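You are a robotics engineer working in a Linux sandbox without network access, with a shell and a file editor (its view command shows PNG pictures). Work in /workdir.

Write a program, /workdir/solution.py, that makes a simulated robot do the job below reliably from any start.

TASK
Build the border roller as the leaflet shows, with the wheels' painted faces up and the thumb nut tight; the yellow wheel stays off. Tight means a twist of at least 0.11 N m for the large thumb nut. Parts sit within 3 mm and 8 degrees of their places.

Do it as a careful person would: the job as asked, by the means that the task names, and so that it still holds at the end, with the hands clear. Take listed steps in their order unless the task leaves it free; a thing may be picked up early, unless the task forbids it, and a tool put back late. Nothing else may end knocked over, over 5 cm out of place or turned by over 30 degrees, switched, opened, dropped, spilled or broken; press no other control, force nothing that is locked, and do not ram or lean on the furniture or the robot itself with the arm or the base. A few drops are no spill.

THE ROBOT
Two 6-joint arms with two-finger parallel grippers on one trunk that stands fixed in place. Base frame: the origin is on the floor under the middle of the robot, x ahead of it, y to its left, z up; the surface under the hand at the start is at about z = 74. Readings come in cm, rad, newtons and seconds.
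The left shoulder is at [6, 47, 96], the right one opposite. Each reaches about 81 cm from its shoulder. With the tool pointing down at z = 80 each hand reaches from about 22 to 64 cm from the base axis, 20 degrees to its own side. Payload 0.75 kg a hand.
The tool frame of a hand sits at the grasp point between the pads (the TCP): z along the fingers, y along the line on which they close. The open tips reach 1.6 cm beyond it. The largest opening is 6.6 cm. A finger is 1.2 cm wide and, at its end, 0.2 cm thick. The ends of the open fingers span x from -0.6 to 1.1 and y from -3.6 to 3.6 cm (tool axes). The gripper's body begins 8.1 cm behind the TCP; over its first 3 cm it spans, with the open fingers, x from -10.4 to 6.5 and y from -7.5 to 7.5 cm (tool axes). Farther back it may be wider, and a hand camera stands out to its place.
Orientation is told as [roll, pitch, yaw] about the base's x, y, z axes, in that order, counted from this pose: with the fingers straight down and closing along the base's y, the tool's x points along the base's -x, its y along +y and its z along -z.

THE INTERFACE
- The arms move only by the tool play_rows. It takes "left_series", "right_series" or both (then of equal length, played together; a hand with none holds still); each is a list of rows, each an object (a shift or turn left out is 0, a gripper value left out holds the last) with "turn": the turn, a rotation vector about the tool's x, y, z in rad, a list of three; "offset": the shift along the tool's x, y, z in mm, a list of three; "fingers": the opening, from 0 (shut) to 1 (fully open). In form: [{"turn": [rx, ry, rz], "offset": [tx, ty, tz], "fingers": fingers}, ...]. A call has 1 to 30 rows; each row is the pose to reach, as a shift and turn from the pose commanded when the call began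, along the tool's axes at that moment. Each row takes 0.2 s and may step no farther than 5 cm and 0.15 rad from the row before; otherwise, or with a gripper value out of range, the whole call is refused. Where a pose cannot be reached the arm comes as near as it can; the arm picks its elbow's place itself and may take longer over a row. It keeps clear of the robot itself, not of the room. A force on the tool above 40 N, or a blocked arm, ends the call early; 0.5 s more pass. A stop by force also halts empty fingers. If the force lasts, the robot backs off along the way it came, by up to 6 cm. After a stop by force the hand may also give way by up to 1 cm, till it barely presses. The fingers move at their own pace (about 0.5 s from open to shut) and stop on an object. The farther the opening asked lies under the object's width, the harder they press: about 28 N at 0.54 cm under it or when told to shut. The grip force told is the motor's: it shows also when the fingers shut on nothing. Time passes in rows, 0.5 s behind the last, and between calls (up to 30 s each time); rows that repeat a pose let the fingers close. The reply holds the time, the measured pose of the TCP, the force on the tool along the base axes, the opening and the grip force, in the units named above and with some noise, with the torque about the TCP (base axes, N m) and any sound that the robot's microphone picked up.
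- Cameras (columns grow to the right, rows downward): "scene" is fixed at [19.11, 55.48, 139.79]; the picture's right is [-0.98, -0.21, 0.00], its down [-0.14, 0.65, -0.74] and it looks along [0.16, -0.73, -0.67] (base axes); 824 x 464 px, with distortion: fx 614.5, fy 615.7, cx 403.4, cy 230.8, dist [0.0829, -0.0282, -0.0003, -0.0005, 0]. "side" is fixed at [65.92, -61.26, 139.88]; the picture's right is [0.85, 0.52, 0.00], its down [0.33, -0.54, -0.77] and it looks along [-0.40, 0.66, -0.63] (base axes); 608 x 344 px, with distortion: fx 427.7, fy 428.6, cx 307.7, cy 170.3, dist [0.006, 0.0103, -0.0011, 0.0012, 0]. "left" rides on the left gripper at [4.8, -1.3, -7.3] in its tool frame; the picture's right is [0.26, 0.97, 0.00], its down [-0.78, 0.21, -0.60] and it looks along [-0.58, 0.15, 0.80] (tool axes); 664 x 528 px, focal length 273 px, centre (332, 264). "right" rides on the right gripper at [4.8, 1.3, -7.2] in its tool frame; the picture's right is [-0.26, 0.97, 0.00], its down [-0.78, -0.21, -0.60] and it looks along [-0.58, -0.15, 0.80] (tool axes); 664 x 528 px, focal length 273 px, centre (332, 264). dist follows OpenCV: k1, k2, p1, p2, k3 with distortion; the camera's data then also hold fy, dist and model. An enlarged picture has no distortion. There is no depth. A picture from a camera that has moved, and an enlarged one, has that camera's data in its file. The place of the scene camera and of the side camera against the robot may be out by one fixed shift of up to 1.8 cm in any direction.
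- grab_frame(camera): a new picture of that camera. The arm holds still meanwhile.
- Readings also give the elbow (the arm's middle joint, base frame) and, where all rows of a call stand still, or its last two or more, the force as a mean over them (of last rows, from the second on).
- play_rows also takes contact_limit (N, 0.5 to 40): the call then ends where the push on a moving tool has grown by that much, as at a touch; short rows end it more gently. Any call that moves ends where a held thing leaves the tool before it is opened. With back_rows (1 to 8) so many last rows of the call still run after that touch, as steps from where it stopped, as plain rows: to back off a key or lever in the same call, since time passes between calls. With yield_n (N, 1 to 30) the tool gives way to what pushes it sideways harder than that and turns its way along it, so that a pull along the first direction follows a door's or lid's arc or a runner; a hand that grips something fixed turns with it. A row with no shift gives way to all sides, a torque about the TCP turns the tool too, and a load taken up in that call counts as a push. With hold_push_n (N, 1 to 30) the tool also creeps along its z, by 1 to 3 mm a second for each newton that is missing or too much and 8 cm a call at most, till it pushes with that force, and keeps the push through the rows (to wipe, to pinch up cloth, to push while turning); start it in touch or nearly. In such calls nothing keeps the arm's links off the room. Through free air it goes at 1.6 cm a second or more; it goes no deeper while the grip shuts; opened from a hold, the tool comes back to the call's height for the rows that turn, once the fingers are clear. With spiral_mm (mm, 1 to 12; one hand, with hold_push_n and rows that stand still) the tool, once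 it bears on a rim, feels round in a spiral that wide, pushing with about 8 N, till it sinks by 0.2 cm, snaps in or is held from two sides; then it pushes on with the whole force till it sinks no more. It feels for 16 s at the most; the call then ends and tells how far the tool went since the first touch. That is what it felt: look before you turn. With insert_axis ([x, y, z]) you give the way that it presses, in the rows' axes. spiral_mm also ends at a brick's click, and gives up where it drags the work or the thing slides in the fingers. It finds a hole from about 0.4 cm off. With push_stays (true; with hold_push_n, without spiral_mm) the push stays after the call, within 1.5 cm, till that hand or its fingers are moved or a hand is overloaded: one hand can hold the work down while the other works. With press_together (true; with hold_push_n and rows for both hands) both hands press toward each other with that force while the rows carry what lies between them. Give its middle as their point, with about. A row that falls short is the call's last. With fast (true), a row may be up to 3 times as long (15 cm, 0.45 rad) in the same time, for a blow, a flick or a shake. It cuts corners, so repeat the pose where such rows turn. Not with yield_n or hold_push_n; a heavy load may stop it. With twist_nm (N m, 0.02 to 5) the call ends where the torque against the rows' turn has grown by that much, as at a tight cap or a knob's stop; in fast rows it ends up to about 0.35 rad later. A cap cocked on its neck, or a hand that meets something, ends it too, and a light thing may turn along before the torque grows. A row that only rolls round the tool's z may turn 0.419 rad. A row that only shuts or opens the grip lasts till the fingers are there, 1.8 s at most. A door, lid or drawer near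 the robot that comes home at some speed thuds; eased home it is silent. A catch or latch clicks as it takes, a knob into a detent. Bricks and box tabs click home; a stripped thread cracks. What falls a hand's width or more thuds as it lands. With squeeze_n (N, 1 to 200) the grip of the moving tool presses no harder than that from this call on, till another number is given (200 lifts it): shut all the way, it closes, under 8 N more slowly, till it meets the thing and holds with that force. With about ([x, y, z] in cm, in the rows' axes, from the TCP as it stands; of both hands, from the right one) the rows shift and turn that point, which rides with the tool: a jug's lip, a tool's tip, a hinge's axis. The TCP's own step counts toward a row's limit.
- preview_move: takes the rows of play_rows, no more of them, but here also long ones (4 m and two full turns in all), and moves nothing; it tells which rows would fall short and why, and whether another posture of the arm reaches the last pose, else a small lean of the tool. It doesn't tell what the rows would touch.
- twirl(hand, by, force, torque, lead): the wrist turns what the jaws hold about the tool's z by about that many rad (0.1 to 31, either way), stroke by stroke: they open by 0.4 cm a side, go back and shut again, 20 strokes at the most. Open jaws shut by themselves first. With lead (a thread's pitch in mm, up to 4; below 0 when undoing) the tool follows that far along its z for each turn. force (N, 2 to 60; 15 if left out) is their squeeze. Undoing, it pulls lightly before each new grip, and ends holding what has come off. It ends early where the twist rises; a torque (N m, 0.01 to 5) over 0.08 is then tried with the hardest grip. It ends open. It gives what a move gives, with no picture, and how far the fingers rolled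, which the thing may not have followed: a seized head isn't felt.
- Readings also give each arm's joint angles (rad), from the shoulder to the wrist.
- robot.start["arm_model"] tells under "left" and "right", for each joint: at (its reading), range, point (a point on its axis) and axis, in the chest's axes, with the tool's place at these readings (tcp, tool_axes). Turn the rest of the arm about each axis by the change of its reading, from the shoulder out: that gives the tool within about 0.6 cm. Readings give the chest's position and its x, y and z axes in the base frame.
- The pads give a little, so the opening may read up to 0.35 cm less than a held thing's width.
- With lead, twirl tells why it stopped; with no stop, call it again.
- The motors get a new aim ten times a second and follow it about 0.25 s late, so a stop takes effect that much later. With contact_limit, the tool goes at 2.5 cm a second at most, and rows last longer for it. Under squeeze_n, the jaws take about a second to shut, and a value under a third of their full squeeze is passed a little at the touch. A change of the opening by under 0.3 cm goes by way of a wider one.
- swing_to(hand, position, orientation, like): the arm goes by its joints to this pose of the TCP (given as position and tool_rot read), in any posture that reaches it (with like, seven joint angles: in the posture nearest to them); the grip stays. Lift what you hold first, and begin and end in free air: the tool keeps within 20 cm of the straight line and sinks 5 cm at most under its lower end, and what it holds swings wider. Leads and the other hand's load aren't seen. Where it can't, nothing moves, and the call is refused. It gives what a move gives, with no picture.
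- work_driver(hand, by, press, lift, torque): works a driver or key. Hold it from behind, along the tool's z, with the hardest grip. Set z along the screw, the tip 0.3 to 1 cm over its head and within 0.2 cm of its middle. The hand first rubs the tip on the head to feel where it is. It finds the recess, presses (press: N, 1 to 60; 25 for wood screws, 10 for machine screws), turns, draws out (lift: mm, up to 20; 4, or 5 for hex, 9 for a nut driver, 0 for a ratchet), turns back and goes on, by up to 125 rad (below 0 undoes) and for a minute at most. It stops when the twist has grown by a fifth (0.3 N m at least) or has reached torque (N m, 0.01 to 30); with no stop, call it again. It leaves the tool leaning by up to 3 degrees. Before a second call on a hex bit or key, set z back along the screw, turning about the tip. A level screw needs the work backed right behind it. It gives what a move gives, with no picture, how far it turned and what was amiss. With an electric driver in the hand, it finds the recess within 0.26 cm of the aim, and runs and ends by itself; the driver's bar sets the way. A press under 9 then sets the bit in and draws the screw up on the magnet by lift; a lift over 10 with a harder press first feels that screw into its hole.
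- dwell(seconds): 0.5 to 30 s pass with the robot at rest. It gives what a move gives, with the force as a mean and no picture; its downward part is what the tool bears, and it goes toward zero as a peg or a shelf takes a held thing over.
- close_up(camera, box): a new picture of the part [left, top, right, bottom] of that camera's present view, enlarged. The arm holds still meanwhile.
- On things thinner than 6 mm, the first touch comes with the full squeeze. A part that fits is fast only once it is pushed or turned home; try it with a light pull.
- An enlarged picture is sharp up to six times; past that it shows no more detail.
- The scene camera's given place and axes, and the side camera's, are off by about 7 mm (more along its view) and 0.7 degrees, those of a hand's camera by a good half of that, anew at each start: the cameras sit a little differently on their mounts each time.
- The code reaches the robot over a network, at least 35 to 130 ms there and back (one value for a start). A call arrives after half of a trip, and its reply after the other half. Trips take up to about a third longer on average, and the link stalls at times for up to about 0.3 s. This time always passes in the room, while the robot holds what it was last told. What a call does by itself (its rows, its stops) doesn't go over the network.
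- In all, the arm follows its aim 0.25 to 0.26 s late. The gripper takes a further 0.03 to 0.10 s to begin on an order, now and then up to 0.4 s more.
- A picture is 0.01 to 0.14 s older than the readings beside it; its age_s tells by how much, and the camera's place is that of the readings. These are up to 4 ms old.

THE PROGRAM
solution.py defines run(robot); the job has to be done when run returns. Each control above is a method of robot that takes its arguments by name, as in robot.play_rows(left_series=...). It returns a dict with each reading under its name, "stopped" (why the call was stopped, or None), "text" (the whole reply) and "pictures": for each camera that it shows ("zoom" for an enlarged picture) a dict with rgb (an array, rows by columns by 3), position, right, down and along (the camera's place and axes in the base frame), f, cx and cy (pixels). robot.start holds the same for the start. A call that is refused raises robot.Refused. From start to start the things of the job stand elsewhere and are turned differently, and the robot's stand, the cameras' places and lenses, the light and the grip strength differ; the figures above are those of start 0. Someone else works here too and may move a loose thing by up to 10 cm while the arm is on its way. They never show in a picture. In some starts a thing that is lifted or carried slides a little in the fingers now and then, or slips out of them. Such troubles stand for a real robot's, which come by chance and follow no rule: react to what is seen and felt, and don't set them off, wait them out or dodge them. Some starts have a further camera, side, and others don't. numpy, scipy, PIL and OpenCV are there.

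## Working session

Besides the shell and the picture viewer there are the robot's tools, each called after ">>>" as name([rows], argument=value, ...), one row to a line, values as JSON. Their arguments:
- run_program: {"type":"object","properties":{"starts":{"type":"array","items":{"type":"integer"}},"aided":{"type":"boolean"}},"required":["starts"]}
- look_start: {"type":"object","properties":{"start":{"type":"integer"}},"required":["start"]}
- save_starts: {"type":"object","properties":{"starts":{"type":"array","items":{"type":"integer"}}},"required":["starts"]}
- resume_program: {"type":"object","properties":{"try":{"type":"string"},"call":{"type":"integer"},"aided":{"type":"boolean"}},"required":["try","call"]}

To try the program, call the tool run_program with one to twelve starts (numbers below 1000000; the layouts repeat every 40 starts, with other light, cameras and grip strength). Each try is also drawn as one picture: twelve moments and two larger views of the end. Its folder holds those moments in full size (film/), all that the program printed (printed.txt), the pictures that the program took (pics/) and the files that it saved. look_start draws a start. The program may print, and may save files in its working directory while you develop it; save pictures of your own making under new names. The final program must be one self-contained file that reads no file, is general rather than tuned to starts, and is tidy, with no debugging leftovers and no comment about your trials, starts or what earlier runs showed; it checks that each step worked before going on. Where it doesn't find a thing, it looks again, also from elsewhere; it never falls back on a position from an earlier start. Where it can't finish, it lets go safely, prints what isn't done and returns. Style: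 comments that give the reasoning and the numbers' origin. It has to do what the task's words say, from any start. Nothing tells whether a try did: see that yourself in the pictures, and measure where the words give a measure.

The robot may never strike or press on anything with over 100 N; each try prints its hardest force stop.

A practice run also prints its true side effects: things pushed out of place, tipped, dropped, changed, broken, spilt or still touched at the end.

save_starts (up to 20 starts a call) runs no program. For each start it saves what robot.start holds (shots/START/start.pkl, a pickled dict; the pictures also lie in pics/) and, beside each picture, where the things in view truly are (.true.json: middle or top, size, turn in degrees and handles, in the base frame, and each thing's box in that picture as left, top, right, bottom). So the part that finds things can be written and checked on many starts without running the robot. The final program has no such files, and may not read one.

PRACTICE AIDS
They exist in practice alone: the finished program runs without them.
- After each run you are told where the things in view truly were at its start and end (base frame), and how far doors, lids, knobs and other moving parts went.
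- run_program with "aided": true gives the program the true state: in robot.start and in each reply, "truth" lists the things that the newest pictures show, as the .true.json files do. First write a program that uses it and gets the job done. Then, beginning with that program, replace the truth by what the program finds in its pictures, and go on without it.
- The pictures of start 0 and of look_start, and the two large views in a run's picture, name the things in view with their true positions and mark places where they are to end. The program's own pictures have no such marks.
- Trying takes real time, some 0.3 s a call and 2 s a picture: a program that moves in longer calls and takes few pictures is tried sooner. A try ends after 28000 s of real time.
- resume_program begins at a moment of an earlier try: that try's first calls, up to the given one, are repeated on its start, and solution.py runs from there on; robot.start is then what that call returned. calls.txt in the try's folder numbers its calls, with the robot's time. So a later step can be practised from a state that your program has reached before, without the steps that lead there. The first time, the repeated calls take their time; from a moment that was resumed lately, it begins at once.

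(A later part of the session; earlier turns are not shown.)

```bash
cd /workdir; cat src/b_see.py src/c_find.py
```

```text
# ---------------------------------------------------------------- seeing

# A round thing is known by its rims: radius, depth under the top face, and the arc that shows.
# An arc is a range of the cosine between the rim's outward normal and the way to the camera.
# The sizes were measured in enlarged pictures. It is gripped with the fingertips `tips` above
# what it stands on, and the pads' middle line meeting its axis `bite` above them.
Shape = namedtuple("Shape", "radius height rims tips bite", defaults=[0.3, 0.6])
ALL, NEAR, FAR = (-1, 1), (0.4, 1), (-1, -0.4)
WHEEL = Shape(2.6, 1.6, [(0.435, 0, ALL), (1.1, 0, ALL), (2.2, 0, ALL)])
SPACER = Shape(1.0, 0.8, [(0.44, 0, ALL), (0.96, 0, FAR), (0.98, 0.8, NEAR), (0.44, 0.7, (-1, -0.8))], 0.15, 0.35)
NUT = Shape(1.25, 1.4, [(0.34, 0, ALL), (1.15, 0, ALL)])
HEAD = Shape(1.9, 1.8, [(1.88, 0.2, ALL)])
AXLE = Shape(0.4, 10.3, [(0.2, 0, ALL), (0.3, 0.1, (-1, 0.3))], 6.0)    # gripped on its plain shank
GRIP = Shape(1.4, 1.8, [])                                     # the handle's far end
STACKED_WHEEL = WHEEL._replace(rims=WHEEL.rims[1:])            # the axle hides the hole
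STACKED_SPACER = SPACER._replace(rims=[(0.98, 0, ALL)])
FLIPPED_WHEEL = WHEEL._replace(rims=[(0.43, 0.1, ALL), (2.29, 0, ALL)])
FLIPPED_NUT = Shape(1.25, 1.4, [(0.33, 0, ALL), (1.17, 0.45, ALL)], 0.15, 0.35)
COLLAR = NUT._replace(rims=[(0.7, 0, ALL)])                    # on the nut's underside

# Hues as (log red/green, log blue/green) against the grey mat, measured likewise.
PAINTS = {"blue": (-0.34, 0.52), "green": (-0.43, -0.64), "red": (0.9, -0.14), "yellow": (0.13, -1.0)}
GREY, HUB, BRASS = (0, 0), (0.17, -0.29), (0.2, -0.85)
BROWN, WOOD, BOARD = (0.29, -0.13), (0.2, -0.33), (0.3, -0.55)    # handle, bare table, drying board

SHAPES = {"spacer": SPACER, "nut": NUT, "handle": AXLE, **dict.fromkeys(PAINTS, WHEEL)}
STACKED = {"spacer": STACKED_SPACER, "nut": NUT, **dict.fromkeys(PAINTS, STACKED_WHEEL)}
FLIPPED = {"nut": FLIPPED_NUT, **dict.fromkeys(PAINTS, FLIPPED_WHEEL)}    # a spacer may lie either way


def hue_distance(colour, wanted):
    hue = np.log(colour[..., ::2] + 0.02) - np.log(colour[..., 1:2] + 0.02)
    return np.linalg.norm(hue - wanted, axis=-1)


def edge_field(image, blur):
    """Each pixel's edge as (cos, sin) of twice its normal's angle, so that light-to-dark and
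    dark-to-light count alike. The length nears 1 where a colour steps by far more than 10 %."""
    smooth = np.log(cv2.GaussianBlur(image, (0, 0), blur) + 0.08)
    down, right = np.gradient(smooth * 2.5 * blur, axis=(0, 1))
    size = np.sqrt((right ** 2 + down ** 2).sum(2)) + 1e-6
    field = np.dstack([(right ** 2 - down ** 2).sum(2), 2 * (right * down).sum(2)])
    return (field / (size * (size + 0.1))[..., None]).astype(np.float32)


class View:
    """A picture of a hand camera, taken at the arm's last reading. Colours count against
    the mat's, which takes out each camera's cast and brightness."""

    def __init__(self, picture, arm):
        self.arm, self.q, self.raw = arm, arm.q, picture["rgb"]
        self.f, self.middle = picture["f"], np.array([picture["cx"], picture["cy"]])
        self.update()
        VIEWS.append((arm.side, self.c, self.R, self.f, self.middle, arm.mat_colour, arm.p, arm.R)); self.number = len(VIEWS) - 1 #DEV

    def update(self):
        self.c, self.R = self.arm.camera_pose(self.q)
        rgb = (self.raw / self.arm.mat_colour).astype(np.float32)
        # An overexposed channel is taken to be as bright as the brightest.
        self.rgb = np.where(self.raw >= 248, rgb.max(2, keepdims=True), rgb)

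    def project(self, points, pose=None):
        c, R = pose or (self.c, self.R)
        local = (points - c) @ R
        return self.middle + self.f * local[..., :2] / np.maximum(local[..., 2:], 1e-3)

    def sample(self, points, image=None, corner=0):
        """The colours at a 2-d array of points; black outside the picture."""
        pixels = (self.project(points) - corner).astype(np.float32)
        return cv2.remap(self.rgb if image is None else image, pixels, None, cv2.INTER_LINEAR)

    def colour(self, centre, radius):
        """The median colour on a level circle."""
        turns = np.linspace(0, 2 * np.pi, 48, endpoint=False)
        return np.median(self.sample(centre + radius * heading(turns)[None])[0], axis=0)

    def kind_at(self, shape, centre):
        """What the colours on the top face make of a thing whose rims fit there."""
        face = self.colour(centre, 0.75)
        if shape is SPACER:
            return "spacer" if hue_distance(face, GREY) < 0.25 else None
        if shape in (NUT, FLIPPED_NUT):
            # Seen from straight above the brass glints: it outshines the mat, or is overexposed.
            glints = face[1] > min(1.15, 240 / self.arm.mat_colour[1])
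            return "nut" if glints or hue_distance(face, BRASS) < 0.55 else None
        # The wooden hub tells a wheel from the leaflet's prints, whose hubs are olive.
        paint = self.colour(centre, 2.39 if shape is FLIPPED_WHEEL else 1.65)
        kind = min(PAINTS, key=lambda name: hue_distance(paint, PAINTS[name]))
        return kind if hue_distance(face, HUB) < 0.35 and hue_distance(paint, PAINTS[kind]) < 0.5 else None

    def locate(self, part, reach):
        """In an enlarged picture: the middle of the part's top face, or None if no part of
        its kind lies that way up within `reach` of its place."""
        centre, _, match = self.fit(part.shape, part.p, reach)
        say("  find", part.kind, 10 * (centre - part.p)[:2], round(match, 2), self.kind_at(part.shape, centre), part.kind == "nut" and f"collar {self.fit(COLLAR, centre, 0.05)[2]:.2f}") #DEV
        if part.kind == "nut" and (self.fit(COLLAR, centre, 0.05)[2] > 0.4) != (part.lie == "flipped"):
            return None
        return centre if match > 0.4 and self.kind_at(part.shape, centre) == part.kind else None

    def fit(self, shape, centre, reach, rise=0.0, tilt=0.0, axis=UP):
        """Lays the shape's rims on the picture's edges, within `reach` to the side of `centre`
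        (the middle of the top face), `rise` along the axis and `tilt` of the axis.
        Returns the centre, the axis and the match, 0 to 1."""
        FITS.append((self.number, tuple(shape), centre, reach, rise, tilt, axis, traceback.extract_stack()[-2].name)) #DEV
        toward = self.c - centre
        side = np.cross(axis, toward + 1e-3)
        side /= np.linalg.norm(side)
        frame = np.array([np.cross(side, axis), side, axis])
        # Rising along the line of sight leaves the thing's place in the picture alone.
        shifts = np.array([frame[0], side, toward / (toward @ axis)])
        ring = heading(np.linspace(0, 2 * np.pi, 40, endpoint=False))
        arcs = [(r, depth, ring[(ring[:, 0] >= lo) & (ring[:, 0] <= hi)]) for r, depth, (lo, hi) in shape.rims]
        points = np.vstack([r * arc - depth * UP for r, depth, arc in arcs])
        tangents = np.vstack([np.cross(UP, arc) for _, _, arc in arcs]) @ frame
        run = self.project(centre + points @ frame + 0.01 * tangents) - self.project(centre + points @ frame)
        angle = 2 * np.arctan2(run[:, 0], -run[:, 1])
        normals = np.stack([np.cos(angle), np.sin(angle)], -1)

        bounds = self.project(centre + (1.5 * reach + 1.3 * shape.radius + rise) * ring @ frame)
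        corner = np.clip(bounds.min(0) - 8, 0, None).astype(int)
        end = np.clip(bounds.max(0) + 8, 0, 1e4).astype(int)
        crop = self.rgb[corner[1]:end[1], corner[0]:end[0]]
        if min(crop.shape[:2]) < 10:
            return centre, axis, 0.0
        scale = self.f / np.linalg.norm(toward)

        def match(poses, field):
            turned = (points + np.cross(poses[:, None, 3:], points)) @ frame
            edges = self.sample(centre + poses[:, None, :3] @ shifts + turned, field, corner)
            return (edges * normals).sum(2).mean(1)

        # Cross-entropy search: draw poses, keep the best, draw again from their spread.
        random = np.random.default_rng(0)
        limit = np.array([reach, reach, rise, tilt, tilt, 0])
        size = max(rim[0] for rim in shape.rims)
        coarse = max(0.03 * size + 0.012 * reach, 0.8 / scale)
        fine = max(0.012, 0 if rise else 0.02 * size, 0.8 / scale)    # the distance may be 2 % out
        field = edge_field(crop, coarse * scale)
        draws = int(min(8000, (300 + 4 * (reach / coarse) ** 2) * (1 + 8 * rise)))
        poses = random.uniform(-1, 1, (draws, 6)) * limit * [1, 1, 0.8, 0.3, 0.3, 0]
        poses = poses[np.argsort(-match(poses, field))[:1]]
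        spread = np.diag(np.minimum(limit, [1.5 * coarse, 1.5 * coarse, 0.2, 0.08, 0.08, 0]) ** 2)
        for step in range(16 if rise else 8):
            if step == 5:
                field = edge_field(crop, fine * scale)
            poses = np.clip(random.multivariate_normal(poses.mean(0), spread, 300 if rise else 100), -limit, limit)
            scores = match(poses, field)
            poses = poses[np.argsort(-scores)[:len(poses) // 10]]
            spread = 0.2 * spread + 1.6 * np.cov(poses.T)
        best = poses.mean(0)
        return centre + best[:3] @ shifts, rot(best[3:] @ frame) @ axis, float(scores.max())

    def fit_level(self, shape, centre, reach):
        """The centre and match of a level face within 0.6 cm of that height. A thing's outline
        passes for the rim of a nearer one, so three ranges of height compete."""
        toward = (self.c - centre) / (self.c - centre)[2]
        fits = [self.fit(shape, centre + lift * toward, reach, 0.25) for lift in (-0.35, 0, 0.35)]
        return max(fits, key=lambda fit: fit[2])[::2]


# ---------------------------------------------------------------- finding the things

# The table is searched on this grid, which spans what the two arms reach.
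CELL = 0.2
GRID = np.stack(np.meshgrid(np.arange(12, 72, CELL), np.arange(-42, 42, CELL), [TABLE], indexing="ij"), -1)[:, :, 0]

# The handle's half width along its length, from the axle.
HANDLE_LENGTH = 17.8
HANDLE_OUTLINE = [(2.2, 0.95), (4.5, 0.95), (11, 1.45), (16.4, 1.35), (17.4, 1.0), (HANDLE_LENGTH, 0)]

Sighting = namedtuple("Sighting", "thing view pixel")


class Thing:
    """A thing on the table. p is the middle of its top, for the handle the axle's tip. `way` is
    the heading along the handle, or that of the proper top face of a part on its edge. A part
    that has slipped from the fingers may lie "flipped", "on edge" or "askew"."""

    def __init__(self, kind, p, way=0.0, lie="upright"):
        self.kind, self.way, self.lie = kind, way, lie
        self.shape = FLIPPED[kind] if lie == "flipped" else SHAPES[kind]
        if lie == "on edge":
            self.shape = Shape(self.shape.radius, 2 * self.shape.radius, [], self.shape.radius - 0.8, 0.45)
        elif lie == "askew":
            self.shape = self.shape._replace(rims=[])
        self.p = at(p, self.shape.height)

    @property
    def end(self):
        """The other end of its middle line, which for a round part is a point."""
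        return self.p + (HANDLE_LENGTH - GRIP.radius if self.kind == "handle" else 1e-6) * heading(self.way)


def band(image, inner, outer):
    """The mean of a grid image over a ring round each cell."""
    steps = np.arange(-int(outer / CELL), int(outer / CELL) + 1) * CELL
    distance = np.hypot(*np.meshgrid(steps, steps))
    kernel = ((distance >= inner) & (distance <= outer)).astype(np.float32)
    return cv2.filter2D(image.astype(np.float32), -1, kernel / kernel.sum())


def peaks(score, least):
    """The grid points of a score's peaks, the best first."""
    cells = np.argwhere((score == ndimage.maximum_filter(score, 11)) & (score > least))
    found = []
    for cell in sorted(map(tuple, cells), key=lambda cell: -score[cell]):
        if all(flat_distance(GRID[cell], other) > 2 for other in found):
            found.append(GRID[cell])
    return found


def learn_camera(arm, views):
    """The mat fills most of the table, so its colour is the median of what is not dark.
    What is dark from every pose is the arm's own fingers."""
    colours = np.vstack([view.sample(GRID[100:215:3, 125:295:3], view.raw).reshape(-1, 3) for view in views])
    light = colours.mean(1)
    arm.mat_colour = np.median(colours[light > 0.5 * np.percentile(light, 80)], axis=0)
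    lightest = np.max([view.raw.mean(2) for view in views], axis=0) / arm.mat_colour.mean()
    arm.clear = cv2.erode((lightest > 0.55).astype(np.float32), np.ones((9, 9)))


def find_wheels(views, kinds):
    """Sightings of the wheels. An uncalibrated arm sees a thing up to 6 cm off its place,
    but there is one wheel of each colour, so the colour tells which sightings go together."""
    seen = {kind: [] for kind in kinds}
    for view in views:
        top = view.sample(GRID + WHEEL.height * UP)
        for kind in kinds:
            painted = hue_distance(top, PAINTS[kind]) < 0.4
            for point in peaks(band(painted, 1.3, 2.1) - band(painted, 0, 0.9), 0.6)[:3]:
                centre, _, match = view.fit(WHEEL, point + WHEEL.height * UP, 0.4)
                if match > 0.5 and view.kind_at(WHEEL, centre) == kind:
                    seen[kind].append((view, centre))
    sightings = []
    for kind, found in seen.items():
        groups = [[(view, b) for view, b in found if flat_distance(a, b) < 7] for _, a in found]
        group = max(groups, key=len, default=[])
        if group:
            wheel = Thing(kind, np.median([centre for _, centre in group], axis=0))
            sightings += [Sighting(wheel, view, view.project(centre)) for view, centre in group]
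    return sightings


def calibrate(arms, sightings):
    """Finds each arm's errors and the things' places together, so that the sightings of a
    thing from all poses of both arms agree. Returns the sightings that do."""
    things = list(dict.fromkeys(s.thing for s in sightings))
    # What the task tells of the errors: 2 to 6 degrees in all, and a camera some
    # millimetres and under a degree off its mount. The places are hardly held at all.
    spread = np.r_[np.radians([2, 1.5, 1.5, 3, 2, 3]), [0.5] * 3, np.radians([0.4] * 3)]
    spread = np.r_[spread, spread, [20] * 2 * len(things)]
    expected = np.concatenate([np.zeros(24)] + [thing.p[:2] for thing in things])

    def misses(x):
        """In units of 0.3 pixels of the whole picture, the scatter of a fit."""
        errors = dict(zip(arms, x[:24].reshape(2, 12)))
        points = {thing: np.r_[xy, thing.p[2]] for thing, xy in zip(things, x[24:].reshape(-1, 2))}
        poses = {view: view.arm.camera_pose(view.q, errors[view.arm]) for view in {s.view for s in sightings}}
        return np.array([(s.view.project(points[s.thing], poses[s.view]) - s.pixel)
                         * s.view.arm.picture["f"] / s.view.f / 0.3 for s in sightings])

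    def residuals(x, softness):
        miss = misses(x)
        miss /= (1 + (miss ** 2).sum(1, keepdims=True) / softness ** 2) ** 0.25
        return np.r_[miss.ravel(), (x - expected) / spread]

    x = np.r_[arms[0].errors, arms[1].errors, expected[24:]]
    for softness, cut in ((10, 30), (3, 6), (3, 6)):
        x = least_squares(residuals, x, args=(softness,), x_scale="jac", max_nfev=15).x
        sightings = [s for s, miss in zip(sightings, misses(x)) if np.linalg.norm(miss) < cut]
        if len(sightings) < 10:
            raise Trouble("the parts are not seen well enough to calibrate the arms")
    for arm, errors in zip(arms, x[:24].reshape(2, 12)):
        arm.errors = errors
    for thing, xy in zip(things, x[24:].reshape(-1, 2)):
        thing.p = at(xy, thing.shape.height)
    calibrate.rms = misses(x).std() * .3 #DEV
    return sightings


def plan_view(views):
    """The table from above: the median of all views at the height of the low parts. Tall
    things and prints on the slanting leaflet lie elsewhere in each view, and fade."""
    level = GRID + 0.7 * UP
    stack = np.array([view.sample(level) for view in views])
    shown = np.array([view.sample(level, view.arm.clear) > 0.99 for view in views])
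    stack[~shown] = np.inf
    middle = (shown.sum(0) // 2)[None, :, :, None]
    return np.nan_to_num(np.take_along_axis(np.sort(stack, axis=0), middle, 0)[0], posinf=0)


def is_ground(colour):
    """Grey mat or the wooden table beside it."""
    return ((hue_distance(colour, GREY) < 0.17) | (hue_distance(colour, WOOD) < 0.17)) & (colour.mean(-1) > 0.45)


def showing(views, point, radius):
    """The views that have the ground round that point clear of the fingers, and not too aslant."""
    around = point + radius * heading(np.arange(6.0))[None]
    return [view for view in views if view.sample(around, view.arm.clear).min() > 0.99
            and flat_distance(view.c, point) < 1.5 * (view.c[2] - TABLE)]


def ground_of(plan):
    """The plan view without what is smaller than about 3 cm."""
    return cv2.medianBlur(np.clip(150 * plan, 1, 255).astype(np.uint8), 25) / 150


def stands_out(kind, colour, ground, darkness=0.75):
    """Where a part may be: a spacer is darker than the ground, the nut yellower, a wheel painted."""
    share = colour / ground
    if kind == "spacer":
        return (share.mean(-1) < darkness) & (hue_distance(colour, BROWN) > 0.12)
    return share[..., 2] < 0.75 * share[..., 1] if kind == "nut" else hue_distance(colour, PAINTS[kind]) < 0.4


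def find_small_parts(views, plan):
    """Sightings of spacers and nut: spots whose rims fit in most views that show them."""
    sightings = []
    for kind in ("spacer", "nut"):
        shape, spot = SHAPES[kind], stands_out(kind, plan, ground_of(plan))
        for point in peaks(band(spot, 0, shape.radius) - band(spot, 1.8, 2.4), 0.45)[:20]:
            near = showing(views, point, 1.5)
            fits = [(view, *view.fit(shape, at(point, shape.height), 0.8)) for view in near]
            fits = [(view, centre) for view, centre, _, match in fits
                    if match > 0.55 and view.kind_at(shape, centre) == kind
                    and is_ground(view.colour(at(centre, 0.7), 2.0))]
            if fits and len(fits) >= len(near) / 2:
                thing = Thing(kind, np.median([centre for _, centre in fits], axis=0))
                sightings += [Sighting(thing, view, view.project(centre)) for view, centre in fits]
    return sightings


def find_leads(views, plan, kind):
    """Points where many views show a spot of the part's size and colour, whichever way it lies."""
    radius, level, ground = SHAPES[kind].radius, GRID + UP, ground_of(plan)
    shown = np.array([view.sample(level, view.arm.clear) > 0.99 for view in views])
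    spots = np.array([stands_out(kind, view.sample(level), ground, 0.6) for view in views])
    votes = (spots & shown).sum(0) / np.maximum(shown.sum(0), 3)
    return peaks(band(votes, 0, radius + 0.3) - 2 * band(votes, radius + 1.2, radius + 2), 0.15 / radius)


def find_lying(view, kind, point):
    """The part, however it lies, in a view from straight above that point. None if it isn't there."""
    for lie in ("upright", "flipped") if kind in FLIPPED else ("upright",):
        part = Thing(kind, point, lie=lie)
        part.p = view.locate(part, 2.0)
        if part.p is not None:
            return part

    # On its edge, it shows as a rectangle of its diameter by its thickness.
    shape = SHAPES[kind]
    steps = np.arange(-1, 1, 0.01) * (shape.radius + 2.5)
    plane = at(point, shape.radius) + np.stack(np.meshgrid(steps, steps, [0]), -1)[:, :, 0]
    patch = view.sample(plane)
    spot = stands_out(kind, patch, np.median(patch, axis=(0, 1)), 0.6)
    blobs, count = ndimage.label(ndimage.binary_closing(ndimage.binary_opening(spot, iterations=2), iterations=4))
    for number in range(1, count + 1):
        points = plane[blobs == number][:, :2].astype(np.float32)
        middle, sides, degrees = cv2.minAreaRect(points)
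        if max(sides) > 1: say("  blob", np.array(middle) - point[:2], np.round(sides, 2), round(degrees)) #DEV
        if abs(max(sides) / shape.radius - 2) < 0.3 and min(sides) > 0.6 * shape.height:
            way = np.radians(degrees + 90 * (sides[0] > sides[1]))
            # The nut's bulk lies towards its top. A wheel's top is not told from here.
            way += np.pi * (heading(way)[:2] @ (points.mean(0) - middle) < 0)
            return Thing(kind, middle, way, "on edge" if min(sides) < shape.height + 0.5 else "askew")
    return None


def find_handle(views, plan):
    """The handle's outline, tried at all headings: brown inside, ground outside. The head
    counts by being anything but ground, since wheels may cover it."""
    brown = ((hue_distance(plan, BROWN) < 0.19) & (plan.mean(2) < 0.75)).astype(np.float32)
    ground = is_ground(plan) * (1 - brown)
    head = band(1 - ground, 1.2, 1.9)
    steps = np.arange(-100, 101) * CELL
    x, y = np.meshgrid(steps, steps, indexing="ij")
    scores = {}
    for way in np.radians(np.arange(-180, 180, 3)):
        along, across = x * np.cos(way) + y * np.sin(way), np.abs(y * np.cos(way) - x * np.sin(way))
        outside = np.where(along < HANDLE_LENGTH, across - np.interp(along, *zip(*HANDLE_OUTLINE)),
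                           np.hypot(along - HANDLE_LENGTH, across))
        inner, outer = (along > 2.8) & (outside < 0), (along > 2.8) & (outside > 0.2) & (outside < 1.2)
        score = (cv2.filter2D(brown, -1, inner / inner.sum(), borderType=cv2.BORDER_CONSTANT)
                 * cv2.filter2D(ground, -1, outer / outer.sum(), borderType=cv2.BORDER_CONSTANT) * (1 + head) / 2)
        cell = np.unravel_index(score.argmax(), score.shape)
        scores[Thing("handle", GRID[cell], way)] = score[cell]

    def support(handle):
        """The outline fits nearly as well end for end, but the head's rim does not."""
        top = at(handle.p, HEAD.height)
        matches = sorted(view.fit(HEAD, top, 1.5)[2] for view in showing(views, top, 2.5))
        find_handle.all.append((round(float(scores[handle]), 2), np.round(matches, 2))) #DEV
        return scores[handle] + np.mean(matches[-3:] or [0])

    find_handle.all = [] #DEV
    best = max(scores, key=scores.get)
    find_handle.score = scores[best] #DEV
    turned = max((handle for handle in scores if np.cos(handle.way - best.way) < 0), key=scores.get)
    return max(best, turned, key=support) if scores[best] > 0.45 else None
```

```bash
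cd /workdir; cat src/d_plan.py
```

```text
# ---------------------------------------------------------------- room to move

ARM_LENGTH = 60.6       # shoulder to wrist, from the arm model
REACH = 59.3            # the elbow is never quite straight
EASY_REACH = 55.5       # beyond this the elbow grows hard to set finely
TRAVEL_HEIGHT = 13.5    # of the fingertips: over the axle (10.3) and the globe segments (10.9)
PLATFORM = 17.5, 10.5   # the front edge and the height of the robot's platform, as preview_move keeps them
YAWS = np.radians(np.arange(-180, 180, 15))
LEANS = np.radians([0, 10, 15, 20, 25, 30, 35, 40, -10, -20, -28])
ATTITUDES = attitude(YAWS, LEANS[:, None])

# The underside of the gripper's body, from the task's figures, then the hand camera and the wrist.
BODY = np.array([(x, y, -8.1) for x in np.linspace(-10.4, 6.5, 8) for y in np.linspace(-7.5, 7.5, 7)
                 if x > -6 or abs(y) < 3]
                + [(x, y, -6.6) for x in (3.5, 6.3) for y in (-2.8, 0, 2.8)]
                + [(x, 0, -13) for x in (-10.4, 6.5)]
                + [(x, y, -19) for x, y in ((5, 0), (-5, 0), (0, 5), (0, -5))])
# The least and the wanted room, and the weight of its lack.
BODY_GAP, FINGER_GAP, PLATFORM_GAP = (0.3, 2.5, 2), (-0.2, 1.0, 10), (-1.0, 1.1, 30)
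IMPOSSIBLE = 1000.0


def shortfall(gap, least, wanted, weight):
    """The cost of having less room than wanted."""
    return weight * np.maximum(wanted - gap, 0) ** 2 + IMPOSSIBLE * (gap < least)


def stack_gap(points, tip):
    """From points to the stack under the axle's tip. A touch would topple it, so it counts
    as 1 cm wider than its wheels."""
    offset = points - tip
    return np.maximum(np.hypot(offset[..., 0], offset[..., 1]) - WHEEL.radius - 1, offset[..., 2])


def platform_gap(points):
    """From points to the robot's platform. Below 4 cm its front recedes, as preview_move shows."""
    x, height = points[..., 0], points[..., 2] - TABLE
    return np.maximum(x - PLATFORM[0] + 0.4 * np.maximum(4 - height, 0), height - PLATFORM[1])


def above(p, height):
    """The point that much above p. Next to the platform the first 3 cm slant out from under it."""
    return p + (min(1, height / 3) * max(0, PLATFORM[0] + 3.5 - p[0]), 0, height)


def placed(points, p, R):
    """Points of the tool, at its poses p and R."""
    return p[..., None, :] + points @ np.swapaxes(R, -1, -2)


def wrist_bend(wrist, R):
    """The least angle between forearm and tool as the wrist rises from there (counted from the
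    shoulder). Upper arm and forearm are equally long. Straight, the wrist would have to whirl."""
    out = heading(np.arctan2(wrist[..., 1], wrist[..., 0]))
    forearm = (np.arctan2(wrist[..., 2], (wrist * out).sum(-1))
               + np.arcsin(np.minimum(1, np.linalg.norm(wrist, axis=-1) / ARM_LENGTH)))
    tool = np.arctan2((R[..., 2] * out).sum(-1), -R[..., 2, 2])
    return np.hypot(np.maximum(forearm - tool, 0), np.cross(out, R[..., 2])[..., 2])


def finger_points(opening):
    """The outer edges of the fingers, which widen from their tips to the body. The slopes
    are those at which preview_move lets them near the platform."""
    return np.array([(x, side * (opening / 2 + 0.3 + 0.4 * back), FINGER_TIP - back) for back in (0, 1.6, 3.5, 5.5, 7.5)
                     for x in (-0.6 - 0.36 * back, 1.1 + 0.26 * back) for side in (-1, 1)])


def jaw_opening(shape):
    """0.8 cm of air on each side of the thing, as far as the jaws go."""
    return min(OPENING, 2 * shape.radius + 1.6)


def grip_offset(shape, R):
    """From the middle of a thing's top face to the TCP that grips it with these tool axes.
    The tips' lowest corner stays clear of what the thing stands on. A round thing would be
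    squeezed out at a pad's edge."""
    sine, cosine = np.abs(R[..., 2, 0]), -R[..., 2, 2]
    crossing = shape.tips + 0.6 * sine + shape.bite
    along = shape.bite / cosine - FINGER_TIP
    return (crossing - shape.height)[..., None] * UP + along[..., None] * R[..., 2] - PAD_MIDDLE * R[..., 0]


class Room:
    """What stands round the work, as far as the hands can meet it."""

    def __init__(self, plan, things):
        self.first_plan = plan
        self.failed = []    # arm, place and tool axes of the steps that went wrong
        x, y = GRID[:, 0, 0], GRID[0, :, 1]
        places = np.vstack([(thing.p, thing.end) for thing in things])
        # The leaflet's white foot is not surely told from the mat, so it is taken to begin
        # right behind the farthest thing. The drying board is the wood to the right.
        self.leaflet = places[:, 0].max() + 4
        wood = (hue_distance(plan, BOARD) < 0.3).sum(0) * CELL > 15
        right_end = places[:, 1].min()
        self.board = min(right_end - 3, 1 + max(y[wood & (y < right_end)], default=right_end))
        mat = (hue_distance(plan, GREY) < 0.15) & (plan.mean(2) > 0.6)
        self.left = y[mat[(x > places[:, 0].min()) & (x < self.leaflet)].mean(0) > 0.6].max()
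        self.near = max(PLATFORM[0], x[mat[:, (y > self.board) & (y < self.left)].mean(1) > 0.6].min())

    def widen(self, things):
        """Where a thing has since been pushed or has rolled, there is room."""
        for thing in things:
            self.leaflet = max(self.leaflet, thing.p[0] + thing.shape.radius + 1)
            self.board = min(self.board, thing.p[1] - thing.shape.radius - 1)

    def is_new(self, kind, point, things):
        """Whether a spot of that kind's colour is neither a known thing nor, off the mat, part
        of what has stood there all along."""
        spots = stands_out(kind, self.first_plan, ground_of(self.first_plan))
        there = spots[np.linalg.norm(GRID - point, axis=-1) < SHAPES[kind].radius].mean() > 0.15
        return (self.clearance(point + UP, []) > -3 and (self.free(point, []) > 0 or not there)
                and all(line_distance(point, thing.p, thing.end) > thing.shape.radius + 0.5 for thing in things))

    def clearance(self, points, things):
        """How far points are from things and surroundings, the table aside. Leaflet and globe
        segments lean away by 36 and 13 degrees."""
        x, y, height = points[..., 0], points[..., 1], points[..., 2] - TABLE
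        gaps = [(self.leaflet - x) * 0.81 + height * 0.59,
                np.maximum(y - self.board + 0.23 * height, height - 11.5),
                platform_gap(points)]
        for thing in things:
            away = line_distance(points, thing.p, thing.end)
            if thing.kind == "handle":
                gaps += [np.maximum(away - HEAD.radius, height - HEAD.height), stack_gap(points, thing.p)]
            else:
                gaps.append(np.maximum(away - thing.shape.radius, height - thing.shape.height))
        return np.min(gaps, axis=0)

    def free(self, points, things):
        """How far points on the table are from the things and from the mat's edge."""
        x, y = points[..., 0], points[..., 1]
        gaps = [x - self.near, self.leaflet - x, y - self.board, self.left - y]
        for thing in things:
            radius = WHEEL.radius if thing.kind == "handle" else thing.shape.radius
            gaps.append(line_distance(points, thing.p, thing.end) - radius)
        return np.min(gaps, axis=0)

    def cost(self, arm, p, R, opening, things):
        """How awkward poses are: a stretched arm, a rolled or straight wrist, little room for
        the hand, or a failure there before. It includes rising from there to the travel height."""
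        wrist = p - WRIST * R[..., 2] - arm.shoulder
        raised = wrist + (TABLE + TRAVEL_HEIGHT + FINGER_TIP - p[..., 2:]) * UP
        stretch = np.maximum(np.linalg.norm(wrist, axis=-1), np.linalg.norm(raised, axis=-1))
        roll = np.abs(arm.roll(p, R))
        body = placed(BODY, p, R)
        body_gap = np.minimum(self.clearance(body, things), body[..., 2] - TABLE + 0.5).min(-1)
        finger_gap = self.clearance(placed(finger_points(opening), p, R), things).min(-1)
        # The robot keeps room for wide open jaws by its own readings, which are up to 1 cm out.
        kept_gap = platform_gap(placed(finger_points(OPENING + 3), p, R)).min(-1)
        # The trace of one set of axes in the other is over 2.9 where they differ by under 18 degrees.
        failures = sum((np.linalg.norm(p - failed_p, axis=-1) < 3) & ((R * failed_R).sum((-1, -2)) > 2.9)
                       for failed_arm, failed_p, failed_R in self.failed if failed_arm is arm)
        return (shortfall(REACH - stretch, 0, REACH - EASY_REACH, 1) + 0.3 * roll ** 2 + IMPOSSIBLE * (roll > 2.85)
                + shortfall(wrist_bend(wrist, R), 0, 0.3, 300) + shortfall(body_gap, *BODY_GAP)
                + shortfall(finger_gap, *FINGER_GAP) + shortfall(kept_gap, *PLATFORM_GAP) + 8 * failures)

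    def grips(self, arm, shape, tops, things, R=ATTITUDES):
        """The cost of gripping a shape whose top is at `tops`, by lean and yaw."""
        if tops.ndim > 1:
            return np.array([self.grips(arm, shape, top, things, R) for top in tops])
        return self.cost(arm, tops + grip_offset(shape, R), R, jaw_opening(shape), things)


# ---------------------------------------------------------------- choosing what to do

ORDER = ["spacer", "blue", "spacer", "green", "spacer", "red", "nut"]    # from the leaflet

HOLD_AT = 14.5          # how far from the axle the second hand holds the handle
HOLD_LEANS = np.radians([20, 28, 36, -20, -28])
ARMS_APART = 19.0       # the gripper's body spans 10.4 to one side and 7.5 to the others

# In the units of Room.cost: leaning the tool, and each extra carry.
LEAN_COST = (np.degrees(LEANS[:, None]) / 10) ** 2
CARRY_COST = 12.0

# The hand leans from -40 to about 58 degrees before it meets the table, so a part is turned over
# in two steps, by way of its edge. These are the leans before and after a step. To stand, the
# part needs a right angle; from its edge it settles flat if 25 degrees are left.
RIGHT_ANGLES = np.radians([(-39, 51), (-32, 58), (51, -39)])
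LAYINGS = np.vstack([RIGHT_ANGLES, np.radians([(-24, 51), (-12, 53), (26, -39)])])

# A thing, the arm and the tool axes to pick it up and to put it on. Without a spot it goes on the axle.
Carry = namedtuple("Carry", "cost thing arm pick_R put_R spot tips", defaults=[None, False])


def stack_height(count):
    return HEAD.height + sum(SHAPES[kind].height for kind in ORDER[:count])


def cheapest(costs):
    return np.unravel_index(np.argmin(costs), costs.shape)


def view_offset(arm):
    """Where the axle's tip lies in the tool's frame when the camera looks straight down on
    it: well clear of a wheel in the fingers, and 2.5 cm beyond their tips."""
    return np.array([4.3, -1.2 * arm.sign, FINGER_TIP + 2.5])


def hold_poses(tips, ways):
    """The poses in which a hand can hold the handle's far end, leaning away from the axle."""
    ways = np.asarray(ways)[..., None]
    R = attitude(ways + np.pi * (HOLD_LEANS > 0), HOLD_LEANS)
    return at(tips, GRIP.height)[..., None, :] + HOLD_AT * heading(ways) + grip_offset(GRIP, R), R


class Planner:
    """Knows where the things are, and weighs the ways of building."""

    def __init__(self, arms):
        self.arms = arms
        self.parts, self.handle, self.room = [], None, None    # parts: those lying on the table
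        self.built = 0                                         # how much of ORDER is on the axle

    def others(self, *without):
        return [thing for thing in self.parts + [self.handle] if thing not in without]

    def other_arm(self, arm):
        return self.arms[arm is self.arms[0]]

    def spots(self, radius, things):
        """Points 2 cm apart where a thing of that radius has room on the mat."""
        points = GRID[::10, ::10].reshape(-1, 3)
        return points[self.room.free(points, things) > radius]

    def look_costs(self, arm, tips):
        """Of looking straight down on the axle, by yaw."""
        R = ATTITUDES[0]
        return self.room.cost(arm, tips[..., None, :] - R @ view_offset(arm), R, 0, [])

    def reach_costs(self, arm, tips):
        """Of working on the axle's tip with the tool upright."""
        grips = self.room.grips(arm, NUT, tips, [], ATTITUDES[:1])[..., 0, :]
        return np.maximum(self.look_costs(arm, tips), grips).min(-1)

    def hold_costs(self, arm, tips, ways):
        """Of holding the handle, by lean, while the other arm works at the axle."""
        p, R = hold_poses(tips, ways)
        costs = self.room.cost(arm, p, R, jaw_opening(GRIP), [part for part in self.parts if part.kind not in ORDER])
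        wrist, tips = p - WRIST * R[..., 2], tips[..., None, :]
        gaps = line_distance(tips, wrist, arm.shoulder), line_distance(wrist, tips, self.other_arm(arm).shoulder)
        return costs + shortfall(np.minimum(*gaps), ARMS_APART, ARMS_APART + 4, 0.2)

    def screw_costs(self, tips, ways):
        """Of tightening the nut with the left and with the right arm."""
        return np.array([self.reach_costs(arm, tips) + self.hold_costs(self.other_arm(arm), tips, ways).min(-1)
                         for arm in self.arms])

    def crowding(self, part, tips):
        """The cost of picking the part when the axle stands at `tips`."""
        things = self.others(part, self.handle)
        costs = np.min([self.room.grips(arm, part.shape, part.p, things) for arm in self.arms], axis=0) + LEAN_COST
        best = np.unravel_index(np.argsort(costs, axis=None)[:80], costs.shape)
        R = ATTITUDES[best]
        p = part.p + grip_offset(part.shape, R)
        body, fingers = (stack_gap(placed(points, p, R), tips[:, None, None]).min(-1)
                         for points in (BODY, finger_points(jaw_opening(part.shape))))
        return (costs[best] + shortfall(body, *BODY_GAP) + shortfall(fingers, *FINGER_GAP)).min(-1)

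    def route_costs(self, arm, part, tops):
        """Of picking the part at `tops`, and of putting it on the axle, each by lean and yaw.
        The part has to stay level, so the lean is the same for both."""
        picks = self.room.grips(arm, part.shape, tops, self.others(part))
        seat = at(self.handle.p, stack_height(self.built + 1))
        puts = self.room.grips(arm, part.shape, seat, self.others(part, self.handle))
        return picks + LEAN_COST, np.maximum(puts, self.look_costs(arm, self.handle.p)) + LEAN_COST

    def direct(self, arm, part):
        picks, puts = self.route_costs(arm, part, part.p)
        costs = picks.min(1) + puts.min(1)
        lean = costs.argmin()
        return Carry(costs[lean], part, arm, ATTITUDES[lean, picks[lean].argmin()], ATTITUDES[lean, puts[lean].argmin()])

    def relays(self, part):
        """For each arm, the best way to set the part down where it can be taken to the axle,
        or else be turned over."""
        things = self.others(part)
        spots = self.spots(part.shape.radius + 1.5, things)
        spots = at(spots[np.argsort(np.linalg.norm(spots - self.handle.p, axis=1))[:120]], part.shape.height)
        if part.lie != "upright":
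            steep = attitude(YAWS, RIGHT_ANGLES[:, :1])
            onward = np.min([self.room.grips(arm, part.shape, spots, things, steep) for arm in self.arms], (0, 2, 3))
        else:
            routes = [self.route_costs(arm, part, spots) for arm in self.arms]
            onward = np.min([(picks.min(-1) + puts.min(-1)).min(-1) for picks, puts in routes], axis=0)
        onward += CARRY_COST + 0.05 * np.linalg.norm(spots - part.p, axis=1)
        for arm in self.arms:
            picks = self.room.grips(arm, part.shape, part.p, things) + LEAN_COST
            puts = self.room.grips(arm, part.shape, spots, things)
            costs = onward[:, None, None] + puts + picks.min(1)[:, None]
            spot, lean, yaw = cheapest(costs)
            yield Carry(costs.min(), part, arm, ATTITUDES[lean, picks[lean].argmin()], ATTITUDES[lean, yaw], spots[spot])

    def tippings(self, arm, part):
        """Ways to tip a part about the line on which the jaws close. The spot is where its
        middle is let go: with the part, or else the fingers, just off the table."""
        things, flat, opening = self.others(part), SHAPES[part.kind], jaw_opening(part.shape)
        spots = self.spots(flat.radius + 3, things)
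        spots = spots[np.argsort(np.linalg.norm(spots - self.handle.p, axis=1))[:120]]
        for before, after in {"flipped": RIGHT_ANGLES, "on edge": LAYINGS}.get(part.lie, []):
            picks = attitude(YAWS if part.lie == "flipped" else [part.way + np.pi * (after < before)], before)
            costs = self.room.grips(arm, part.shape, part.p, things, picks)
            R, puts = picks[costs.argmin()], attitude(YAWS, after)
            to_tcp = puts @ R.T @ (grip_offset(part.shape, R) + part.shape.height / 2 * UP)
            left = np.pi / 2 - abs(after - before)
            depth = flat.radius if part.lie == "flipped" else flat.radius * np.sin(left) + flat.height / 2 * np.cos(left)
            middles = at(spots, 0.1 + max(depth, -placed(finger_points(opening), to_tcp, puts)[..., 2].min()))
            totals = costs.min() + 10 * left + self.room.cost(arm, middles[:, None] + to_tcp, puts, opening, things)
            spot, yaw = cheapest(totals + 0.05 * np.linalg.norm(spots - self.handle.p, axis=1)[:, None])
            yield Carry(totals[spot, yaw], part, arm, R, puts[yaw], middles[spot], True)

    def overhead(self, point):
        """How a hand camera gets straight above the point, the fingertips at the travel height."""
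        R = ATTITUDES[LEANS < 0]
        places = [at(point, TRAVEL_HEIGHT + 10) - R @ arm.mount_p for arm in self.arms]
        costs = np.array([self.room.cost(arm, p, R, OPENING, []) for arm, p in zip(self.arms, places)])
        side, lean, yaw = cheapest(costs)
        return costs.min(), self.arms[side], places[side][lean, yaw], R[lean, yaw]

    def next_carry(self):
        parts = [part for part in self.parts if part.kind == ORDER[self.built]]
        tumbled = [part for part in parts if part.lie != "upright"]
        if tumbled:
            parts = tumbled[:1]
            options = [option for arm in self.arms for option in self.tippings(arm, *parts)]
        else:
            options = [self.direct(arm, part) for part in parts for arm in self.arms]
        if not any(option.cost < CARRY_COST for option in options):
            options += [option for part in parts for option in self.relays(part)]
        return min(options, key=lambda option: option.cost)

    def handle_carry(self):
        """The handle is best built on where both arms reach the axle from above and one
        can hold its far end. Returns how to get it there, or None if it may stay."""
        handle, room, parts = self.handle, self.room, self.parts
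        spots = self.spots(HEAD.radius + 1, parts)
        near = [np.linalg.norm(spots - at(arm.shoulder, 0), axis=1) for arm in self.arms]
        tips = np.vstack([handle.p, at(spots[np.argsort(np.max(near, axis=0))[:160]], AXLE.height)])
        steps = np.arange(-8, 9)                     # turns of up to 120 degrees, in steps of YAWS
        turns = steps * (YAWS[1] - YAWS[0])
        ways = handle.way + turns

        # About half of the parts need a relay for each arm that does not reach the axle.
        costs = self.screw_costs(tips[:, None], ways).min(0)
        for arm in self.arms:
            costs += (len(ORDER) - self.built) / 2 * np.minimum(self.reach_costs(arm, tips), CARRY_COST)[:, None]
        costs += sum(self.crowding(part, tips) for part in parts if part.kind in ORDER)[:, None]
        costs += shortfall(tips[:, :1] - PLATFORM[0], 0, 8, 1)    # room for the open fingers at the lowest wheel
        stay = costs[0, steps == 0][0]

        def outlines(share):
            """The handle's middle line at that share of its way, by station and turn."""
            along = np.linspace(0, HANDLE_LENGTH - GRIP.radius, 9)[:, None] * heading(handle.way + share * turns)[:, None]
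            return at(handle.p + share * (tips - handle.p), HEAD.height)[:, None, None] + along

        costs += shortfall(room.free(outlines(1), parts).min(-1) - HEAD.radius, 0.5, 2, 3)
        for share in (0.25, 0.5, 0.75):
            costs += IMPOSSIBLE * (room.clearance(outlines(share), []).min(-1) < HEAD.radius)
        costs += CARRY_COST + 0.05 * np.linalg.norm(tips - handle.p, axis=1)[:, None] + turns ** 2

        # Its weight makes the handle pivot between the pads and trail its far end, unless
        # the jaws close along it, to within about 30 degrees.
        askew = 200 * np.maximum(np.abs(np.cos(YAWS - handle.way)) - 0.35, 0) ** 2
        options = []
        for arm in self.arms:
            picks = room.grips(arm, AXLE, handle.p, []) + LEAN_COST + askew
            puts = room.grips(arm, AXLE, tips, [])
            total = costs[..., None, None] + picks + np.stack([np.roll(puts, -step, -1) for step in steps], 1)
            tip, turn, lean, yaw = cheapest(total)
            R = ATTITUDES[lean, yaw]
            options.append(Carry(total.min(), handle, arm, R, rot(turns[turn] * UP) @ R, tips[tip]))
        best = min(options, key=lambda option: option.cost)
        self.stay = stay #DEV
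        return best if best.cost < stay else None
```

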